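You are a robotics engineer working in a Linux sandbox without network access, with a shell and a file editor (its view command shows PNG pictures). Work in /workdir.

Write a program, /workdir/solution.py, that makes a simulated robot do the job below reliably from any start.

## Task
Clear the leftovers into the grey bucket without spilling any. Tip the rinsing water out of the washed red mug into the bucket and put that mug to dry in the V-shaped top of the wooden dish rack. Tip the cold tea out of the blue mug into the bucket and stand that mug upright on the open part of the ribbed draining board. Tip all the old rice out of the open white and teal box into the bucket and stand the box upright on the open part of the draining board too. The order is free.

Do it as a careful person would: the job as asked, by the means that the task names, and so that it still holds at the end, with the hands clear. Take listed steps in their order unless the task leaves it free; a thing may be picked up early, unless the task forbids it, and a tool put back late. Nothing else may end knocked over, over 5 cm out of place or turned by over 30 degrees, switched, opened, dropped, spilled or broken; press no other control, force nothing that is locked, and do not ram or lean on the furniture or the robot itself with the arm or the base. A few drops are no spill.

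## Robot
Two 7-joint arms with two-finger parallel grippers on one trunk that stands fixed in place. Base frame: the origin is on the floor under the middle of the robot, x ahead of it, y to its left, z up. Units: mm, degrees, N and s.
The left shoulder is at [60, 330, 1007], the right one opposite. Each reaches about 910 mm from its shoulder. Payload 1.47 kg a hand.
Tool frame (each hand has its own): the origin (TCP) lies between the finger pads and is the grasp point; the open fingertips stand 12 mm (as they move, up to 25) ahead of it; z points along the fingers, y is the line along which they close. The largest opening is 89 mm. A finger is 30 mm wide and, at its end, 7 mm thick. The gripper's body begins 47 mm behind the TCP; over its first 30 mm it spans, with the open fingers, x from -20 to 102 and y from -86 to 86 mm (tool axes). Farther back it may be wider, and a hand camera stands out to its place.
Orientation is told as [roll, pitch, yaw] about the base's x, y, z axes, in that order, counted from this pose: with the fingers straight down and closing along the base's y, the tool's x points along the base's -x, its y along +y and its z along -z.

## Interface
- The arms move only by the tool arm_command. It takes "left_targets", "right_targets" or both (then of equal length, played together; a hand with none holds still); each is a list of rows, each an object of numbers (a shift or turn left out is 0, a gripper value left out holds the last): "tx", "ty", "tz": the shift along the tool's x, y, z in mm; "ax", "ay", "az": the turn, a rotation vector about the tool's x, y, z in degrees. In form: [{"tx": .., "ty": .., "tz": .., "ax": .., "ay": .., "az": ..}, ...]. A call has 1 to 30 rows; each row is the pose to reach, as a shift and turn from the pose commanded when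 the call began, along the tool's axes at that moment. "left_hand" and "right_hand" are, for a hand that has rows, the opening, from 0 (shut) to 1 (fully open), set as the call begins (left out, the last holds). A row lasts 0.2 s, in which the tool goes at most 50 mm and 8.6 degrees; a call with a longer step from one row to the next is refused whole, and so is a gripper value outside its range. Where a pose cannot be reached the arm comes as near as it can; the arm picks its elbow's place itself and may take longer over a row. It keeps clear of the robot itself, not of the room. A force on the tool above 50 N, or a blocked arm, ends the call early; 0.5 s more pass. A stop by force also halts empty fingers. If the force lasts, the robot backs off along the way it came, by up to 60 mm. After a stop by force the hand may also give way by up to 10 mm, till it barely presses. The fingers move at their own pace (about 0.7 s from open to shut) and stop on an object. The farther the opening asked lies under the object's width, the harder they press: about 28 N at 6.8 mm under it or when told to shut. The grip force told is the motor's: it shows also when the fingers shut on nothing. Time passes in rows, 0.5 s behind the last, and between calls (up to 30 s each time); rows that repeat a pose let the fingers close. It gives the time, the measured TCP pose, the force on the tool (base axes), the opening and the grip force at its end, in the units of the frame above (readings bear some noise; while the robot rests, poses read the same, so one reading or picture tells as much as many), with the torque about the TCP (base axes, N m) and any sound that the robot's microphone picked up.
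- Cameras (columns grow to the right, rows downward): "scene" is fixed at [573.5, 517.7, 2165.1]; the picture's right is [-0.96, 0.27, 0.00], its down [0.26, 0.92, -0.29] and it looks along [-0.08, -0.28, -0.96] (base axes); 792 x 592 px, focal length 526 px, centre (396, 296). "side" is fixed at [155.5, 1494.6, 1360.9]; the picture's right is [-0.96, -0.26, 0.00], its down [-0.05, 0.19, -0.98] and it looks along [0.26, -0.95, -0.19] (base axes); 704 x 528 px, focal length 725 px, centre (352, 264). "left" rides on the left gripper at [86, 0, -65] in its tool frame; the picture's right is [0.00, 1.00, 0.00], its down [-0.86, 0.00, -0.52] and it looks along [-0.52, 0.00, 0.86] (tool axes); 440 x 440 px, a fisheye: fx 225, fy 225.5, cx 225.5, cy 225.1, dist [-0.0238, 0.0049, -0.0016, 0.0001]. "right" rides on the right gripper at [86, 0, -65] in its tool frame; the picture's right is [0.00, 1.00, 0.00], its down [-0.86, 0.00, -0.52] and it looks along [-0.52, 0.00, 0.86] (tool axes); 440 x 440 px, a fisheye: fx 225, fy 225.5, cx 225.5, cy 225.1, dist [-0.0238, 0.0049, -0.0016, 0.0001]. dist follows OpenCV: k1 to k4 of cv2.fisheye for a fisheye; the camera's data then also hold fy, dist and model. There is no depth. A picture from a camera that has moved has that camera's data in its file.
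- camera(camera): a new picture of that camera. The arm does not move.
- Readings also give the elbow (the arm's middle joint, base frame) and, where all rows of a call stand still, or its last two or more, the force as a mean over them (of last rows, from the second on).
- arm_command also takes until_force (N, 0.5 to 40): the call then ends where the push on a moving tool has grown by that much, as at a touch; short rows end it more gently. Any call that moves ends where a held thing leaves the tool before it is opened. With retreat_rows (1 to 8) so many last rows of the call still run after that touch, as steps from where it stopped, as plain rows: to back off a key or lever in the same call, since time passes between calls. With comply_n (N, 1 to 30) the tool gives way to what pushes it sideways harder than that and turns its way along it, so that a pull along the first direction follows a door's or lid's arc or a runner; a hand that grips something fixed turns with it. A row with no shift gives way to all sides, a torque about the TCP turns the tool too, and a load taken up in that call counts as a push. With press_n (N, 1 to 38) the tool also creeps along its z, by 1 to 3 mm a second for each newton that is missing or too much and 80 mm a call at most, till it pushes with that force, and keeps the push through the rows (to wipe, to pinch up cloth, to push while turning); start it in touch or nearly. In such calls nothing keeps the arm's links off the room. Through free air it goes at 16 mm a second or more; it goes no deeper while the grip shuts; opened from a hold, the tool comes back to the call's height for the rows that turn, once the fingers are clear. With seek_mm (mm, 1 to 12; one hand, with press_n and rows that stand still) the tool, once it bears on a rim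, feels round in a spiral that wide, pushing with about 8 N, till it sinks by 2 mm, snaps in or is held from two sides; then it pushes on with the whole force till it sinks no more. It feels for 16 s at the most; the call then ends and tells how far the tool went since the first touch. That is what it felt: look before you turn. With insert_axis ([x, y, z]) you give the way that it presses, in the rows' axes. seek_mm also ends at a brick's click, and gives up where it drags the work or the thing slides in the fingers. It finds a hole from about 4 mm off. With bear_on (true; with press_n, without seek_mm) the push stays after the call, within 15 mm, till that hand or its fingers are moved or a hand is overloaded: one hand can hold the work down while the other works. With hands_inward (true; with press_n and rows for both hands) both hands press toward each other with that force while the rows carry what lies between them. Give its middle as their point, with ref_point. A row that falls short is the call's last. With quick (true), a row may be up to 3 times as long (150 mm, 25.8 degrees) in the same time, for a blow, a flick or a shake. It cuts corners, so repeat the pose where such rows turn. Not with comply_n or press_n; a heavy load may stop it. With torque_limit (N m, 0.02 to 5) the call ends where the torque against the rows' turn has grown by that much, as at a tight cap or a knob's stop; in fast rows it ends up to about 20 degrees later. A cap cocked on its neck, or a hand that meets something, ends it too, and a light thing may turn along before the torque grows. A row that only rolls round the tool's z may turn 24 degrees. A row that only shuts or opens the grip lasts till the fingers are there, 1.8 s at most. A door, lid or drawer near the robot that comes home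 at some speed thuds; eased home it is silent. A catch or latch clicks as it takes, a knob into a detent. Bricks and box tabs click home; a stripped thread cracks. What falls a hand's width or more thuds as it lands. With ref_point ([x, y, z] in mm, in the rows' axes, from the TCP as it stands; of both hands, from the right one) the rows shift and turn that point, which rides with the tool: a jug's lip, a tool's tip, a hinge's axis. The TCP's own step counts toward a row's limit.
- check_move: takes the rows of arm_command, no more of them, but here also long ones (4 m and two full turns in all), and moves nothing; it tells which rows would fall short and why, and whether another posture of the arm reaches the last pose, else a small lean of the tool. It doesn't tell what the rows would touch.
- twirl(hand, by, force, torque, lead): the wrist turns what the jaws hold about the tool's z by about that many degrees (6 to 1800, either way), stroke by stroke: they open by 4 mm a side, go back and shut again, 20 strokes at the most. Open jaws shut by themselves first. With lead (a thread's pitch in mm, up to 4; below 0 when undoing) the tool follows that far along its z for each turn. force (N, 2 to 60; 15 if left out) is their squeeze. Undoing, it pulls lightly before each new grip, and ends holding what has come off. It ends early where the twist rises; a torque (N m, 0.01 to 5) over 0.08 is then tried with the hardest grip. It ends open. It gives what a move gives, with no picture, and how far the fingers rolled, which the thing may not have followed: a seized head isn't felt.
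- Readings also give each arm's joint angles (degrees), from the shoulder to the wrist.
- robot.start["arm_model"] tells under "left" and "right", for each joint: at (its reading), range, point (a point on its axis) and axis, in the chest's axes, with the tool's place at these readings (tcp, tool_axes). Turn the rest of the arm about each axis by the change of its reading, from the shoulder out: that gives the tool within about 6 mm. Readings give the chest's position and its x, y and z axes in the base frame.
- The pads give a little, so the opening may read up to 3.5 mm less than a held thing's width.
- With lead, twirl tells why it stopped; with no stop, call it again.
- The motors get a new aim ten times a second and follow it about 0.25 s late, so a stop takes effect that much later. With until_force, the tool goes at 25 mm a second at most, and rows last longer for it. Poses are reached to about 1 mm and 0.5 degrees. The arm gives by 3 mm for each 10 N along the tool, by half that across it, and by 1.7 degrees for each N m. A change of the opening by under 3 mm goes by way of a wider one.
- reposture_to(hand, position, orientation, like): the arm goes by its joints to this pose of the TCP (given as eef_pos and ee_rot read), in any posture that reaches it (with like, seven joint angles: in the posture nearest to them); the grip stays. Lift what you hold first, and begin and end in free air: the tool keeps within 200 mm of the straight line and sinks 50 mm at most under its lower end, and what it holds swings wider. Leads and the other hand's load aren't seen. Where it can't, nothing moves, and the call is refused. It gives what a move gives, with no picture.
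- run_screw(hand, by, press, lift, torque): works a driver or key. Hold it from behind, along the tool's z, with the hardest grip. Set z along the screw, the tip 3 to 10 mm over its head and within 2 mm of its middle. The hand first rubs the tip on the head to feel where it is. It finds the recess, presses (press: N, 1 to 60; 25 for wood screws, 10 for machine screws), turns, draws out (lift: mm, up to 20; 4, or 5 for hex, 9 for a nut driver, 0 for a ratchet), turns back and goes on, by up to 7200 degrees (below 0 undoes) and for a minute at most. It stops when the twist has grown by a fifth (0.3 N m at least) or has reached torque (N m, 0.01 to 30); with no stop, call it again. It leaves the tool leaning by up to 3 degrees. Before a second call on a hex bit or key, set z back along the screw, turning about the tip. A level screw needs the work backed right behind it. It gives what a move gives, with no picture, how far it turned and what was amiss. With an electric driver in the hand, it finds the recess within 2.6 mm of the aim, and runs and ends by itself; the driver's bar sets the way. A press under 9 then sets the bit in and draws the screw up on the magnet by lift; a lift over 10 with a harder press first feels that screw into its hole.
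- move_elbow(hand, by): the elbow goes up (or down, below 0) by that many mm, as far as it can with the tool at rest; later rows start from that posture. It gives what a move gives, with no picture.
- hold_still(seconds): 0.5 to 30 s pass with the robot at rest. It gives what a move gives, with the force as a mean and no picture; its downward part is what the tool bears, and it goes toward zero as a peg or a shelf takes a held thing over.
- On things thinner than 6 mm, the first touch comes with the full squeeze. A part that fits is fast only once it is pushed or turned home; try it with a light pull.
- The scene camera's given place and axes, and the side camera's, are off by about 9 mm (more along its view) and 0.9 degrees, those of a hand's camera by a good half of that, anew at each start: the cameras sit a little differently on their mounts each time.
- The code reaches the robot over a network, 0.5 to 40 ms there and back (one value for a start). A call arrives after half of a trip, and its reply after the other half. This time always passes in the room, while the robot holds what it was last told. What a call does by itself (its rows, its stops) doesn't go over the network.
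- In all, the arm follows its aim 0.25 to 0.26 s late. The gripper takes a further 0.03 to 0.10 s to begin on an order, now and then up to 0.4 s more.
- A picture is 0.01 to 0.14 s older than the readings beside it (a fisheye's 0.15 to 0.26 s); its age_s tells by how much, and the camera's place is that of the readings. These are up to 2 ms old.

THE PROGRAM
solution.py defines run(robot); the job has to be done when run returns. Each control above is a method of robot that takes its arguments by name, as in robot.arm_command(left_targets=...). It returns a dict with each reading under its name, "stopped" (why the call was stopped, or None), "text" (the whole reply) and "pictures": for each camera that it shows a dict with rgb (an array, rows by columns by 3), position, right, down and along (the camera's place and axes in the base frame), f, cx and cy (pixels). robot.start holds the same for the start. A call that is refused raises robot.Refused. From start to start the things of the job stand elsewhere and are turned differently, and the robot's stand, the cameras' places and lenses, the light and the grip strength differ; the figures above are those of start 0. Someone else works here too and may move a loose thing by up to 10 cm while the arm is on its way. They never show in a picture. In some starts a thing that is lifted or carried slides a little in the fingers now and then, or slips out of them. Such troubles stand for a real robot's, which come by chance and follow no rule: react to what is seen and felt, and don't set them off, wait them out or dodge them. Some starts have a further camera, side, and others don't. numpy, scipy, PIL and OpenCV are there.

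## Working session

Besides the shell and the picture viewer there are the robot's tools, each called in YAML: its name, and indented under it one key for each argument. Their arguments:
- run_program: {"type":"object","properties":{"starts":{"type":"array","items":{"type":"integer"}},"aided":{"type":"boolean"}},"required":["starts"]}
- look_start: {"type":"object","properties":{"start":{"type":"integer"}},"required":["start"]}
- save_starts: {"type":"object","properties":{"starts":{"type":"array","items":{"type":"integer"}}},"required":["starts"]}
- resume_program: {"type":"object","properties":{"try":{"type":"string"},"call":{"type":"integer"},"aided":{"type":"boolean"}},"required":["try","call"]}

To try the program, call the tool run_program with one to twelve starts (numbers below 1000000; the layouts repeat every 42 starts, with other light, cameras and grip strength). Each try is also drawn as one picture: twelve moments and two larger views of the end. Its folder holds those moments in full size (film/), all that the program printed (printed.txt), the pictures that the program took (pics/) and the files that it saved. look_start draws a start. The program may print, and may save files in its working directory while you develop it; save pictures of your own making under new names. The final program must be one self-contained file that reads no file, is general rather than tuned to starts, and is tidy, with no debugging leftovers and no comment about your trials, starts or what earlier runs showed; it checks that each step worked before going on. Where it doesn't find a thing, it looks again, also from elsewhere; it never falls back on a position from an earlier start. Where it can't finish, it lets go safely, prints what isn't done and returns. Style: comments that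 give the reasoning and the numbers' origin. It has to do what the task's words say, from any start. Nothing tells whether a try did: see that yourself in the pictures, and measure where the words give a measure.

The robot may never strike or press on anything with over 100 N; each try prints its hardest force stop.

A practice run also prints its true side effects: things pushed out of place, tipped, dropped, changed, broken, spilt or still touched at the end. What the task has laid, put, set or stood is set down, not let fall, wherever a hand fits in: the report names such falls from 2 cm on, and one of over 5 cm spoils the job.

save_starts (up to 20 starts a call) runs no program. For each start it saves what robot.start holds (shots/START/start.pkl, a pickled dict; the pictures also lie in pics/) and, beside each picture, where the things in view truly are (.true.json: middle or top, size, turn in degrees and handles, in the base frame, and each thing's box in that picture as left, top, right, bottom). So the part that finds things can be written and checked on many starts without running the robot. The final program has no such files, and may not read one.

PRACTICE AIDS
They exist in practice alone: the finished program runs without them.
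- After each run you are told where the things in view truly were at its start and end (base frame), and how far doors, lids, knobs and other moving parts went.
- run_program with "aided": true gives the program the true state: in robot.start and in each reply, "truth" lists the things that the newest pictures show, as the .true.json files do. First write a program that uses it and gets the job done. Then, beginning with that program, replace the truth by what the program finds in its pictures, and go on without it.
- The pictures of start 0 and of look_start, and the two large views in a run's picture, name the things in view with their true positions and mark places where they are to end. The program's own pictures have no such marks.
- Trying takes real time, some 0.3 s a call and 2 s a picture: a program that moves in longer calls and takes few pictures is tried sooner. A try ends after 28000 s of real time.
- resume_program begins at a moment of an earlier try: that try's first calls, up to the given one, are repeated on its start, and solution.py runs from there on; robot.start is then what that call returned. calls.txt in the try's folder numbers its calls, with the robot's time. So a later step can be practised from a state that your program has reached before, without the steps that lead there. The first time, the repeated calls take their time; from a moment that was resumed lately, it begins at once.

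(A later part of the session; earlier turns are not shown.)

run_program:
  starts: [74,79,116,121,78,81,63]
  aided: true

```text
start 74: the program ran to its end; ended at 42 s after 42 calls; force stops 0; side effects: none; picture: runs/026_start74/film.png
truly, at the start (base frame, mm): mug middle [606.0, -99.0, 952.0], turned 0.0 degrees; bucket middle [597.0, 191.0, 869.0], turned -90.0 degrees; dish rack top [674.0, -379.0, 1056.0], turned 94.0 degrees; mug middle [352.0, 650.0, 951.0], turned -173.0 degrees; draining board top [595.0, -115.0, 905.0], turned -90.0 degrees; fragrant rice box middle [470.0, 602.0, 989.0], turned -72.0 degrees; bucket handle middle [465.0, 191.0, 975.0], turned to 93.0 degrees (shut 93.0, open -93.0)
truly, at the end (base frame, mm): mug middle [606.0, -99.0, 952.0], turned 0.0 degrees; bucket middle [597.0, 191.0, 869.0], turned -90.0 degrees; dish rack top [674.0, -379.0, 1056.0], turned 94.0 degrees; mug middle [352.0, 650.0, 951.0], turned -173.0 degrees; draining board top [595.0, -115.0, 905.0], turned -90.0 degrees; fragrant rice box middle [470.0, 602.0, 989.0], turned -72.0 degrees; bucket handle middle [465.0, 191.0, 975.0], turned to 93.0 degrees (shut 93.0, open -93.0)
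truly, parts that move: bucket handle turns from 93 (shut) to -93 (open) degrees: 93 at the start, 93 to 93 on the way, 93 at the end; tap spout turns from 0 (shut) to 40 (open) degrees: -0 at the start, -0 to -0 on the way, -0 at the end; dish rack wing turns from 72 (shut) to 0 (open) degrees: -0 at the start, -0 to -0 on the way, -0 at the end; tap lever turns from 0 (shut) to 30 (open) degrees: 0 at the start, 0 to 0 on the way, 0 at the end

start 79: the program ran to its end; ended at 43 s after 42 calls; force stops 0; side effects: none; picture: runs/026_start79/film.png
truly, at the start (base frame, mm): mug middle [582.0, -152.0, 952.0], turned -49.0 degrees; bucket middle [547.0, 141.0, 869.0], turned -90.0 degrees; dish rack top [619.0, -421.0, 1056.0], turned 91.0 degrees; mug middle [383.0, 541.0, 951.0], turned -83.0 degrees; draining board top [545.0, -165.0, 905.0], turned -90.0 degrees; fragrant rice box middle [539.0, 580.0, 989.0], turned 79.0 degrees; bucket handle middle [415.0, 141.0, 975.0], turned to 93.0 degrees (shut 93.0, open -93.0); tap spout middle [714.0, -10.0, 1160.0], turned to -0.0 degrees (shut 0.0, open 40.0)
truly, at the end (base frame, mm): mug middle [582.0, -152.0, 952.0], turned -49.0 degrees; bucket middle [547.0, 141.0, 869.0], turned -90.0 degrees; dish rack top [619.0, -421.0, 1056.0], turned 91.0 degrees; mug middle [383.0, 541.0, 951.0], turned -83.0 degrees; draining board top [545.0, -165.0, 905.0], turned -90.0 degrees; fragrant rice box middle [539.0, 580.0, 989.0], turned 79.0 degrees; bucket handle middle [415.0, 141.0, 975.0], turned to 93.0 degrees (shut 93.0, open -93.0)
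truly, parts that move: bucket handle turns from 93 (shut) to -93 (open) degrees: 93 at the start, 93 to 93 on the way, 93 at the end; tap spout turns from 0 (shut) to 40 (open) degrees: -0 at the start, -0 to -0 on the way, -0 at the end; soap dispenser pump slides from 0 (shut) to 13 (open) mm: -0 at the start, -0 to -0 on the way, -0 at the end; dish rack wing turns from 72 (shut) to 0 (open) degrees: -0 at the start, -0 to -0 on the way, -0 at the end; tap lever turns from 0 (shut) to 30 (open) degrees: 0 at the start, 0 to 0 on the way, 0 at the end; tap heat collar turns from 0 (shut) to 70 (open) degrees: 0 at the start, 0 to 0 on the way, 0 at the end; pepper mill head turns from 0 (shut) to 360 (open) degrees: -0 at the start, -0 to -0 on the way, -0 at the end

start 116: the program ran to its end; ended at 44 s after 45 calls; force stops 0; side effects: none; picture: runs/026_start116/film.png
truly, at the start (base frame, mm): mug middle [606.0, -99.0, 952.0], turned 0.0 degrees; bucket middle [597.0, 191.0, 869.0], turned -90.0 degrees; dish rack top [674.0, -379.0, 1056.0], turned 94.0 degrees; mug middle [352.0, 650.0, 951.0], turned -173.0 degrees; draining board top [595.0, -115.0, 905.0], turned -90.0 degrees; fragrant rice box middle [470.0, 602.0, 989.0], turned -72.0 degrees; bucket handle middle [465.0, 191.0, 975.0], turned to 93.0 degrees (shut 93.0, open -93.0); tap spout middle [764.0, 41.0, 1160.0], turned to -0.0 degrees (shut 0.0, open 40.0)
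truly, at the end (base frame, mm): mug middle [606.0, -99.0, 952.0], turned 0.0 degrees; bucket middle [597.0, 191.0, 869.0], turned -90.0 degrees; dish rack top [674.0, -379.0, 1056.0], turned 94.0 degrees; mug middle [352.0, 650.0, 951.0], turned -173.0 degrees; draining board top [595.0, -115.0, 905.0], turned -90.0 degrees; fragrant rice box middle [470.0, 602.0, 989.0], turned -72.0 degrees; bucket handle middle [465.0, 191.0, 975.0], turned to 93.0 degrees (shut 93.0, open -93.0)
truly, parts that move: bucket handle turns from 93 (shut) to -93 (open) degrees: 93 at the start, 93 to 93 on the way, 93 at the end; tap spout turns from 0 (shut) to 40 (open) degrees: -0 at the start, -0 to -0 on the way, -0 at the end; dish rack wing turns from 72 (shut) to 0 (open) degrees: -0 at the start, -0 to -0 on the way, -0 at the end; tap lever turns from 0 (shut) to 30 (open) degrees: 0 at the start, 0 to 0 on the way, 0 at the end

start 121: the program ran to its end; ended at 41 s after 42 calls; force stops 0; side effects: none; picture: runs/026_start121/film.png
truly, at the start (base frame, mm): mug middle [582.0, -152.0, 952.0], turned -49.0 degrees; bucket middle [547.0, 141.0, 869.0], turned -90.0 degrees; dish rack top [619.0, -421.0, 1056.0], turned 91.0 degrees; mug middle [383.0, 541.0, 951.0], turned -83.0 degrees; draining board top [545.0, -165.0, 905.0], turned -90.0 degrees; fragrant rice box middle [539.0, 580.0, 989.0], turned 79.0 degrees; bucket handle middle [415.0, 141.0, 975.0], turned to 93.0 degrees (shut 93.0, open -93.0); tap spout middle [714.0, -10.0, 1160.0], turned to -0.0 degrees (shut 0.0, open 40.0)
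truly, at the end (base frame, mm): mug middle [582.0, -152.0, 952.0], turned -49.0 degrees; bucket middle [547.0, 141.0, 869.0], turned -90.0 degrees; dish rack top [619.0, -421.0, 1056.0], turned 91.0 degrees; mug middle [383.0, 541.0, 951.0], turned -83.0 degrees; draining board top [545.0, -165.0, 905.0], turned -90.0 degrees; fragrant rice box middle [539.0, 580.0, 989.0], turned 79.0 degrees; bucket handle middle [415.0, 141.0, 975.0], turned to 93.0 degrees (shut 93.0, open -93.0)
truly, parts that move: bucket handle turns from 93 (shut) to -93 (open) degrees: 93 at the start, 93 to 93 on the way, 93 at the end; tap spout turns from 0 (shut) to 40 (open) degrees: -0 at the start, -0 to -0 on the way, -0 at the end; soap dispenser pump slides from 0 (shut) to 13 (open) mm: -0 at the start, -0 to -0 on the way, -0 at the end; dish rack wing turns from 72 (shut) to 0 (open) degrees: -0 at the start, -0 to -0 on the way, -0 at the end; tap lever turns from 0 (shut) to 30 (open) degrees: 0 at the start, 0 to 0 on the way, 0 at the end; tap heat collar turns from 0 (shut) to 70 (open) degrees: 0 at the start, 0 to 0 on the way, 0 at the end; pepper mill head turns from 0 (shut) to 360 (open) degrees: -0 at the start, -0 to -0 on the way, -0 at the end

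start 78: the program ran to its end; ended at 42 s after 42 calls; force stops 0; side effects: none; picture: runs/026_start78/film.png
truly, at the start (base frame, mm): mug middle [564.0, -207.0, 952.0], turned 142.0 degrees; bucket middle [597.0, 91.0, 869.0], turned -90.0 degrees; dish rack top [566.0, -463.0, 1059.0], turned -100.0 degrees; mug middle [444.0, 464.0, 951.0], turned -124.0 degrees; draining board top [595.0, -215.0, 905.0], turned -90.0 degrees; fragrant rice box middle [597.0, 512.0, 989.0], turned -131.0 degrees; bucket handle middle [465.0, 91.0, 975.0], turned to 93.0 degrees (shut 93.0, open -93.0)
truly, at the end (base frame, mm): mug middle [564.0, -207.0, 952.0], turned 142.0 degrees; bucket middle [597.0, 91.0, 869.0], turned -90.0 degrees; dish rack top [566.0, -463.0, 1059.0], turned -100.0 degrees; mug middle [444.0, 464.0, 951.0], turned -124.0 degrees; draining board top [595.0, -215.0, 905.0], turned -90.0 degrees; fragrant rice box middle [597.0, 512.0, 989.0], turned -131.0 degrees; dish rack middle [564.0, -471.0, 1052.0], turned -100.0 degrees; dish rack wing middle [572.0, -454.0, 1043.0], turned to -0.0 degrees (shut 72.0, open 0.0)
truly, parts that move: bucket handle turns from 93 (shut) to -93 (open) degrees: 93 at the start, 93 to 93 on the way, 93 at the end; soap dispenser pump slides from 0 (shut) to 13 (open) mm: -0 at the start, -0 to -0 on the way, -0 at the end; tap spout turns from 0 (shut) to 40 (open) degrees: -0 at the start, -0 to -0 on the way, -0 at the end; cup shelf turns from 85 (shut) to 0 (open) degrees: -0 at the start, -0 to -0 on the way, -0 at the end; dish rack wing turns from 72 (shut) to 0 (open) degrees: -0 at the start, -0 to -0 on the way, -0 at the end; tap lever turns from 0 (shut) to 30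 (open) degrees: 0 at the start, 0 to 0 on the way, 0 at the end; tap heat collar turns from 0 (shut) to 70 (open) degrees: 0 at the start, 0 to 0 on the way, 0 at the end; pepper mill head turns from 0 (shut) to 360 (open) degrees: -0 at the start, -0 to -0 on the way, -0 at the end

start 81: the program ran to its end; ended at 43 s after 43 calls; force stops 0; side effects: none; picture: runs/026_start81/film.png
truly, at the start (base frame, mm): mug middle [637.0, -109.0, 951.0], turned -143.0 degrees; bucket middle [629.0, 135.0, 869.0], turned -170.0 degrees; dish rack top [525.0, -469.0, 1052.0], turned -88.0 degrees; mug middle [407.0, 473.0, 951.0], turned 54.0 degrees; draining board top [595.0, -165.0, 905.0], turned -90.0 degrees; fragrant rice box middle [465.0, 608.0, 989.0], turned 177.0 degrees; dish rack middle [525.0, -477.0, 1045.0], turned -88.0 degrees; dish rack wing middle [529.0, -459.0, 1036.0], turned to -0.0 degrees (shut 72.0, open 0.0); cup shelf middle [528.0, -326.0, 961.0], turned to -0.0 degrees (shut 85.0, open 0.0); bucket handle middle [606.0, 266.0, 975.0], turned to 93.0 degrees (shut 93.0, open -93.0)
truly, at the end (base frame, mm): mug middle [637.0, -109.0, 951.0], turned -143.0 degrees; bucket middle [629.0, 135.0, 869.0], turned -170.0 degrees; dish rack top [525.0, -469.0, 1052.0], turned -88.0 degrees; mug middle [407.0, 473.0, 951.0], turned 54.0 degrees; draining board top [595.0, -165.0, 905.0], turned -90.0 degrees; fragrant rice box middle [465.0, 608.0, 989.0], turned 177.0 degrees; dish rack wing middle [529.0, -459.0, 1036.0], turned to -0.0 degrees (shut 72.0, open 0.0); dish rack middle [525.0, -477.0, 1045.0], turned -88.0 degrees; cup shelf middle [528.0, -326.0, 961.0], turned to -0.0 degrees (shut 85.0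, open 0.0)
truly, parts that move: dish rack wing turns from 72 (shut) to 0 (open) degrees: -0 at the start, -0 to -0 on the way, -0 at the end; cup shelf turns from 85 (shut) to 0 (open) degrees: -0 at the start, -0 to -0 on the way, -0 at the end; bucket handle turns from 93 (shut) to -93 (open) degrees: 93 at the start, 93 to 93 on the way, 93 at the end; soap dispenser pump slides from 0 (shut) to 13 (open) mm: -0 at the start, -0 to -0 on the way, -0 at the end; tap spout turns from 0 (shut) to 40 (open) degrees: -0 at the start, -0 to -0 on the way, -0 at the end; tap lever turns from 0 (shut) to 30 (open) degrees: 0 at the start, 0 to 0 on the way, 0 at the end; tap heat collar turns from 0 (shut) to 70 (open) degrees: 0 at the start, 0 to 0 on the way, 0 at the end

start 63: the program ran to its end; ended at 41 s after 42 calls; force stops 0; side effects: none; picture: runs/026_start63/film.png
truly, at the start (base frame, mm): mug middle [616.0, -53.0, 951.0], turned -133.0 degrees; bucket middle [547.0, 191.0, 869.0], turned -90.0 degrees; dish rack top [613.0, -377.0, 1059.0], turned -70.0 degrees; mug middle [454.0, 575.0, 951.0], turned 80.0 degrees; draining board top [545.0, -115.0, 905.0], turned -90.0 degrees; fragrant rice box middle [552.0, 524.0, 989.0], turned 76.0 degrees; bucket handle middle [415.0, 191.0, 975.0], turned to 93.0 degrees (shut 93.0, open -93.0); tap spout middle [714.0, 40.0, 1160.0], turned to -0.0 degrees (shut 0.0, open 40.0)
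truly, at the end (base frame, mm): mug middle [616.0, -53.0, 951.0], turned -133.0 degrees; bucket middle [547.0, 191.0, 869.0], turned -90.0 degrees; dish rack top [613.0, -377.0, 1059.0], turned -70.0 degrees; mug middle [454.0, 575.0, 951.0], turned 80.0 degrees; draining board top [545.0, -115.0, 905.0], turned -90.0 degrees; fragrant rice box middle [552.0, 524.0, 989.0], turned 76.0 degrees; bucket handle middle [415.0, 191.0, 975.0], turned to 93.0 degrees (shut 93.0, open -93.0)
truly, parts that move: bucket handle turns from 93 (shut) to -93 (open) degrees: 93 at the start, 93 to 93 on the way, 93 at the end; tap spout turns from 0 (shut) to 40 (open) degrees: -0 at the start, -0 to -0 on the way, -0 at the end; soap dispenser pump slides from 0 (shut) to 13 (open) mm: -0 at the start, -0 to -0 on the way, -0 at the end; cup shelf turns from 85 (shut) to 0 (open) degrees: -0 at the start, -0 to -0 on the way, -0 at the end; dish rack wing turns from 72 (shut) to 0 (open) degrees: -0 at the start, -0 to -0 on the way, -0 at the end; tap lever turns from 0 (shut) to 30 (open) degrees: 0 at the start, 0 to 0 on the way, 0 at the end; tap heat collar turns from 0 (shut) to 70 (open) degrees: 0 at the start, 0 to 0 on the way, 0 at the end
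```

```bash
cd /workdir && ls && wc -l src/*
```

```text
__pycache__
base.txt
bench.py
body.py
both.sh
build.py
calls.py
chk.py
core.py
dev.py
devlog.py
devnudge.py
devrun.py
devsurvey.py
draw.py
exp3.py
exp4.py
exp5.py
final_v1.py
hb.py
held.py
hops.py
kin.py
lg.py
look.py
mem.py
mkviews.py
mont.py
new.txt
o1.txt
o2.txt
pics
prof.py
rp.py
runs
shots
sim.py
solution.py
src
src_v1
src_v2
src_v3
src_v4
start0
summ.py
sv.py
t1.out
t1.py
t2.py
t3.py
t4.py
t5.py
tr.py
truth.py
two.sh
v
vis.py
w1.py
why.py
x1.py
x2.py
x3.py
x4.py
x5.py
xlib.py
y1.py
y2.py
y3.py
z1.py
z2.py
z3.py
z4.py
  104 src/a_head.py
  241 src/b_shapes.py
  519 src/c_plan.py
  468 src/d_see.py
  137 src/e_act.py
  413 src/f_job.py
 1882 total
```

```bash
cd /workdir && cat src/a_head.py src/b_shapes.py
```

```text
"""Tips two mugs and a rice box out into the bucket and puts them to dry.

The hand cameras find the sink, the bucket, the rack and the three things by matching shapes
of known size. For each thing a whole motion, from the grasp to the release, is planned with
a model of the arm and the kitchen; where no single hold will do, the thing is first set down
turned. After every stage the camera sees how the thing sits in the fingers, and what no
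longer fits is planned anew. Units are mm, degrees, N and s.
"""
import contextlib
import copy
from dataclasses import dataclass

import cv2
import numpy as np
from scipy.spatial.transform import Rotation

# Sizes of the things and of the kitchen (mm), measured in calibrated pictures.
COUNTER_Z = 904.0
MUG_RADIUS, MUG_HEIGHT = 39.0, 95.0
HANDLE_REACH, HANDLE_HEIGHT = 77.0, 55.0
BOX_LENGTH, BOX_WIDTH, BOX_HEIGHT = 115.0, 48.0, 170.0
BOX_FACES, BOX_MOUTH = (112.0, 45.0), (102.0, 34.0)     # between its edges as they show
BOX_MOUTH_NEAR = (109.0, 33.5)     # from near, the thin end flaps show too
BUCKET_RADIUS, BUCKET_RIM_Z = 133.0, 1002.0
SEAT = (6.0, 191.0)       # a mug's axis in the V: toward the lower wing, and over the worktop
# Parts of the kitchen, counted from the sink's front left corner: the open ribs, the free
# worktop beside the sink, the basin, and the end of the board on which the rack stands.
BOARD_MIDDLE, BOARD_HALF = np.array([243.0, -575.0]), np.array([125.0, 100.0])
WORKTOP_MIDDLE, WORKTOP_HALF = np.array([130.0, 125.0]), np.array([165.0, 115.0])
BASIN_MIDDLE, RACK_MIDDLE = (265.0, -265.0, 0.0), (310.0, -850.0, 0.0)
# What the wrist bears with an empty mug (300 g) and with the empty box (50 g).
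MUG_WEIGHT, BOX_WEIGHT = 2.95, 0.5

NOTE = lambda *a: None


def sind(a):
    return np.sin(np.radians(a))


def cosd(a):
    return np.cos(np.radians(a))


def wrap(a):
    return (a + 180.0) % 360.0 - 180.0


def level(angle):
    """Level unit vectors with these headings."""
    angle = np.asarray(angle, float)
    return np.stack([cosd(angle), sind(angle), np.zeros_like(angle)], -1)


def turn(axis, angle):
    """Rotation matrices about one unit axis, for any array of angles in degrees."""
    k = np.cross(np.eye(3), axis)
    angle = np.asarray(angle, float)[..., None, None]
    return np.eye(3) + sind(angle) * k + (1 - cosd(angle)) * (k @ k)


X, Y, Z = np.eye(3)


def tool_axes(pose):
    """A pose is [x, y, z, heading, lean, roll]. The fingers lean from straight down toward
    the heading; at roll 0 they close level, with the camera on top. So whatever is held
    stays upright while only the place and the heading change."""
    return turn(Z, pose[..., 3]) @ turn(Y, -pose[..., 4]) @ turn(X, 180.0) @ turn(Z, pose[..., 5])


def rotate(axes, points):
    return (axes @ points[..., None])[..., 0]


def ring(radius, z, count):
    return radius * level(np.arange(count) * 360.0 / count) + z * Z


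def mesh(*values):
    """Every combination of the values, one to a row."""
    return np.stack(np.meshgrid(*values, indexing="ij"), -1).reshape(-1, len(values)).astype(float)


@dataclass
class Place:
    """Where something stands: the middle of its foot and its heading."""
    x: float
    y: float
    yaw: float = 0.0
    z: float = COUNTER_Z

    @property
    def point(self):
        return np.array([self.x, self.y, self.z])

    def outward(self, points):
        return np.asarray(points, float) @ turn(Z, self.yaw).T + self.point

    def inward(self, points):
        return (points - self.point) @ turn(Z, self.yaw)

    def apart(self, other):
        return np.hypot(self.x - other.x, self.y - other.y)


# --------------------------------------------------------------------------------------
# The arm and the room as shapes
# --------------------------------------------------------------------------------------

# Balls that cover the right arm's links in the outline of the side pictures: link, place
# from the shoulder with all joints at zero, radius. The left arm is its mirror image.
LINK_BALLS = np.array([
    (0, 0, 0, -180, 52), (0, 0, 0, -90, 52), (0, 0, 0, 0, 56), (0, 0, 55, 0, 52),
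    (1, 0, 95, 0, 50), (1, 0, 95, 62, 48), (1, 0, 95, 125, 48), (1, 0, 50, 125, 50),
    (1, 0, 0, 130, 52), (2, 0, 0, 200, 48), (2, 25, 0, 250, 48), (2, 52, 0, 293, 52),
    (2, 52, -45, 293, 48), (3, 52, -88, 293, 48), (3, 14, -88, 335, 46), (3, -25, -86, 375, 48),
    (3, -25, -45, 375, 46), (3, -25, 0, 375, 50), (3, -25, 0, 440, 45), (4, -25, 0, 500, 45),
    (4, -25, -45, 560, 42), (4, -25, -60, 636, 45), (5, -25, 10, 636, 48), (5, -101, 0, 636, 52),
    (5, -101, 0, 700, 45)], float)
SHOULDER, UPPER_ARM, ELBOW, WRIST = 4, 9, 11, 19     # where these begin among the balls
# The same for the open hand in the tool frame: body, box on its back, camera and stalk,
# knuckles, and last the fingers.
HAND_BALLS = np.array(
    [(0, 0, -145, 44), (0, 18, -110, 40), (0, -18, -110, 40), (0, 28, -72, 28),
     (0, -28, -72, 28), (-42, 0, -97, 26), (86, 0, -65, 18), (58, 0, -90, 12)]
    + [(x, side * y, z, r) for x, y, z, r in
       ((0, 75, -68, 13), (0, 64, -48, 15), (0, 52, -25, 15), (8, 51, 2, 10), (-8, 51, 2, 10))
       for side in (1, -1)], float)
FINGER_BALLS = 6
CAMERA_PLACE = np.array([86.0, 0.0, -65.0])
CAMERA_AXES = np.array([(0, -0.856, -0.517), (1, 0, 0), (0, -0.517, 0.856)])    # right, down, along

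MUG_POINTS = np.vstack([ring(MUG_RADIUS, z, 8) for z in (0, MUG_HEIGHT / 2, MUG_HEIGHT)]
                       + [[(62, 0, 82), (HANDLE_REACH, 0, HANDLE_HEIGHT), (62, 0, 28)]])
BOX_POINTS = mesh([-0.5, 0, 0.5], [-0.5, 0.5], np.linspace(0, 1, 5)) * (BOX_LENGTH, BOX_WIDTH, BOX_HEIGHT)
TILT_TO_SPARE = 13.0      # a full thing may swing back this far between the pads as it is tipped


@dataclass
class Thing:
    """One of the three things to be emptied, and how far the job has got with it."""
    name: str
    hand: str
    colour: str
    is_mug: bool
    to_rack: bool = False
    place: Place = None
    emptied: bool = False
    done: bool = False
    tries: int = 0
    moves: int = 0
    better_places: np.ndarray = None

    @property
    def height(self):
        return MUG_HEIGHT if self.is_mug else BOX_HEIGHT

    @property
    def width(self):
        return 2 * MUG_RADIUS if self.is_mug else BOX_WIDTH

    @property
    def weight(self):
        return MUG_WEIGHT if self.is_mug else BOX_WEIGHT

    @property
    def points(self):
        return MUG_POINTS if self.is_mug else BOX_POINTS

    @property
    def tilt(self):
        """Liquid is out once the wall slopes; rice needs its 35 degrees of repose on top of
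        the 10 by which the box narrows. TILT_TO_SPARE comes on top of both."""
        return (99.0 if self.is_mug else 132.0) + TILT_TO_SPARE

    @property
    def highest_hold(self):
        """Above this the pads have less than half their face on the upright wall."""
        return MUG_HEIGHT - 2 if self.is_mug else BOX_HEIGHT - 16

    def in_mouth(self, points):
        if self.is_mug:
            return np.hypot(points[..., 0], points[..., 1]) < MUG_RADIUS - 4
        return (2 * np.abs(points[..., :2]) < BOX_MOUTH_NEAR).all(-1)

    @property
    def home(self):
        """Middle and half size of the free surface on which the thing is expected."""
        return (BOARD_MIDDLE, BOARD_HALF) if self.to_rack else (WORKTOP_MIDDLE, WORKTOP_HALF)

    @property
    def stages(self):
        """A mug for the rack is always turned over above the bucket, as it may still drip."""
        if self.to_rack:
            return "take", "unseat", "lift", "to_bucket", "tip", "to_rack", "lay"
        pouring = () if self.emptied else ("to_bucket", "tip", "right")
        return "take", "unseat", "lift", *pouring, "to_board", "stand"


def block_distance(p, low, high):
    """Like the distances below, it is negative inside."""
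    out = np.maximum(np.asarray(low, float) - p, p - np.asarray(high, float))
    return np.linalg.norm(np.maximum(out, 0), axis=-1) + np.minimum(out.max(-1), 0)


def corner_distance(a, b):
    """From where two shapes overlap, given the distances from each."""
    return np.hypot(np.maximum(a, 0), np.maximum(b, 0)) + np.minimum(np.maximum(a, b), 0)


def post_distance(p, x, y, radius, top):
    return corner_distance(np.hypot(p[..., 0] - x, p[..., 1] - y) - radius, p[..., 2] - top)


def rod_distance(p, a, b):
    a, along = np.asarray(a, float), np.subtract(b, a)
    share = np.clip((p - a) @ along / (along @ along), 0, 1)
    return np.linalg.norm(p - a - share[..., None] * along, axis=-1)


class Room:
    """What has been found so far, and how far any point is from it."""

    def __init__(self, things):
        self.things = things
        self.sink = self.bucket = self.rack = None

    def counter_distance(self, points):
        """The worktop is L-shaped; the sink's rim stands 9 mm above it."""
        p = self.sink.inward(points)
        return corner_distance(np.minimum(-55 - p[..., 0], 255 - p[..., 1]), p[..., 2] - 9)

    def rack_distance(self, points):
        """Seen along its V the rack is five boards, 24 mm thick: the near wing and its leg, the
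        far wing and its leg, and the cup shelf. Their front ends differ a little."""
        p = self.rack.inward(points)
        boards = (((0, 124), (132, 235), -188), ((0, 135), (-130, 5), -188), ((0, 124), (-138, 277), -204),
                  ((0, 135), (128, 5), -204), ((95, 35), (178, 77), -182))
        return np.min([corner_distance(rod_distance(p[..., 1:], a, b) - 12,
                                       np.maximum(front - p[..., 0], p[..., 0] - 208))
                       for a, b, front in boards], 0)

    def thing_distance(self, thing, points):
        p = thing.place.inward(points)
        if not thing.is_mug:
            return block_distance(p, (-BOX_LENGTH / 2, -BOX_WIDTH / 2, 0),
                                  (BOX_LENGTH / 2, BOX_WIDTH / 2, BOX_HEIGHT))
        return np.minimum(post_distance(p, 0, 0, MUG_RADIUS, MUG_HEIGHT),
                          block_distance(p, (0, -7, 20), (HANDLE_REACH, 7, 88)))

    def distance(self, points, skip=()):
        """To all but the worktop and what is named in skip. The fittings and the things along
        the wall are placed from the sink's corner, as triangulated in calibrated pictures."""
        p = self.sink.inward(points)
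        found = [
            548 - p[..., 0], p[..., 1] + 1045,                          # the two walls
            block_distance(p, (440, -330, 400), (560, 900, 1000)),      # utensils on the wall
            post_distance(p, 428, -478, 24, 310),                       # tap: column,
            post_distance(p, 430, -408, 36, 168),                       # lever
            rod_distance(p, (428, -478, 285), (377, -305, 297)) - 33,   # and swan neck
            post_distance(p, 445, 78, 78, 250),                         # crock of utensils,
            rod_distance(p, (460, 50, 130), (480, -55, 225)) - 48,      # with spatulas leaning out
            post_distance(p, 470, 175, 32, 215),                        # pepper mill
            post_distance(p, 383, 255, 48, 230),                        # washing-up liquid
            post_distance(p, 286, 310, 42, 180),                        # soap
            block_distance(p, (485, 0, 0), (560, 900, 330)),            # chopping board
            block_distance(p, (350, 305, 0), (560, 900, 290)),          # spray bottle and roll
            block_distance(p, (20, 350, 0), (560, 900, 80)),            # dishes
            post_distance(points, -140, 0, 45, 1500),                   # the robot's own mast
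            block_distance(points, (-170, -110, 1430), (20, 110, 1600)),  # and head
            post_distance(points, self.bucket.x, self.bucket.y, BUCKET_RADIUS + 14, BUCKET_RIM_Z)]
        if "rack" not in skip:
            found.append(self.rack_distance(points))
        found += [self.thing_distance(thing, points) for thing in self.things
                  if thing.place is not None and thing.name not in skip]
        return np.min(found, 0)


class Arm:
    """Kinematics from robot.start["arm_model"], for many postures (in degrees) at once."""

    def __init__(self, start, hand):
        model = start["arm_model"][hand]
        chest, axes = np.array(start["chest position"]), np.array(start["chest axes"])
        self.low, self.high = np.array(model["range"], float).T
        self.pivots = np.array(model["point"]) @ axes + chest
        self.axes = np.array(model["axis"]) @ axes
        self.axes /= np.linalg.norm(self.axes, axis=1, keepdims=True)
        self.tcp = np.array(model["tcp"]) @ axes + chest
        self.tool = (np.array(model["tool_axes"]) @ axes).T
        # Keep the model as it is with all joints at zero, where the balls are given.
        tcp, tool, pivots, axes, _ = self.forward(-np.array([model["at"]]))
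        self.tcp, self.tool, self.pivots, self.axes = tcp[0], tool[0], pivots[0], axes[0]
        self.shoulder = self.pivots[0]
        self.links = self.shoulder + LINK_BALLS[:, 1:4] * (1, -1 if hand == "left" else 1, 1)

    def forward(self, q):
        """The tool's place and axes, the joints' pivots and axes, and each link's frame."""
        frame, shift = np.tile(np.eye(3), (len(q), 1, 1)), np.zeros((len(q), 3))
        pivots, axes, frames = [], [], []
        for pivot, axis, angle in zip(self.pivots, self.axes, q.T):
            pivots.append(frame @ pivot + shift)
            axes.append(frame @ axis)
            frame = frame @ turn(axis, angle)
            shift = pivots[-1] - frame @ pivot
            frames.append((frame, shift))
        return (frame @ self.tcp + shift, frame @ self.tool,
                np.stack(pivots, 1), np.stack(axes, 1), frames)

    def solve(self, q, pose, rounds):
        """Least joint motion toward the poses, which is how the arm itself follows rows.
        Gives the postures, the miss in mm and how far each is from being singular."""
        goal = tool_axes(pose)
        for count in range(rounds + 1):
            tcp, tool, pivots, axes, _ = self.forward(q)
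            twist = Rotation.from_matrix(goal @ tool.transpose(0, 2, 1)).as_rotvec()
            # A radian counts as much as 300 mm, the length of a link.
            error = np.hstack([(pose[:, :3] - tcp) / 300, twist])
            size = np.linalg.norm(error, axis=1, keepdims=True)
            jacobian = np.concatenate([np.cross(axes, tcp[:, None] - pivots) / 300, axes], 2)
            gram = jacobian.transpose(0, 2, 1) @ jacobian
            if count == rounds:
                return q, size[:, 0] * 300, np.sqrt(np.abs(np.linalg.eigvalsh(gram)[:, 0]))
            error = error / np.maximum(size / 0.5, 1)
            step = jacobian @ np.linalg.solve(gram + 4e-4 * np.eye(6), error[..., None])
            q = np.clip(q + np.degrees(step[..., 0]), self.low, self.high)

    def droop(self, q):
        """By how many mm the elbow rises for each degree that the joints move while the tool
        stays. The arm likes its elbow high and gives up a posture with a droop of over 1.2."""
        tcp, _, pivots, axes, frames = self.forward(q)
        frame, shift = frames[2]
        rise = np.cross(axes, (frame @ self.links[ELBOW] + shift)[:, None] - pivots)[..., 2]
        jacobian = np.concatenate([np.cross(axes, tcp[:, None] - pivots) / 300, axes], 2)
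        idle = np.linalg.svd(jacobian)[0][..., -1]
        return np.radians(np.abs((rise * idle)[:, :3].sum(1)))

    def balls(self, q):
        """Centres and radii of the balls of the links and of the hand, and the tool's pose."""
        tcp, tool, _, _, frames = self.forward(q)
        links = np.stack([frames[link][0] @ ball + frames[link][1]
                          for link, ball in zip(LINK_BALLS[:, 0].astype(int), self.links)], 1)
        hand = HAND_BALLS[:, :3] @ tool.transpose(0, 2, 1) + tcp[:, None]
        return np.concatenate([links, hand], 1), np.r_[LINK_BALLS[:, 4], HAND_BALLS[:, 3]], tcp, tool
```

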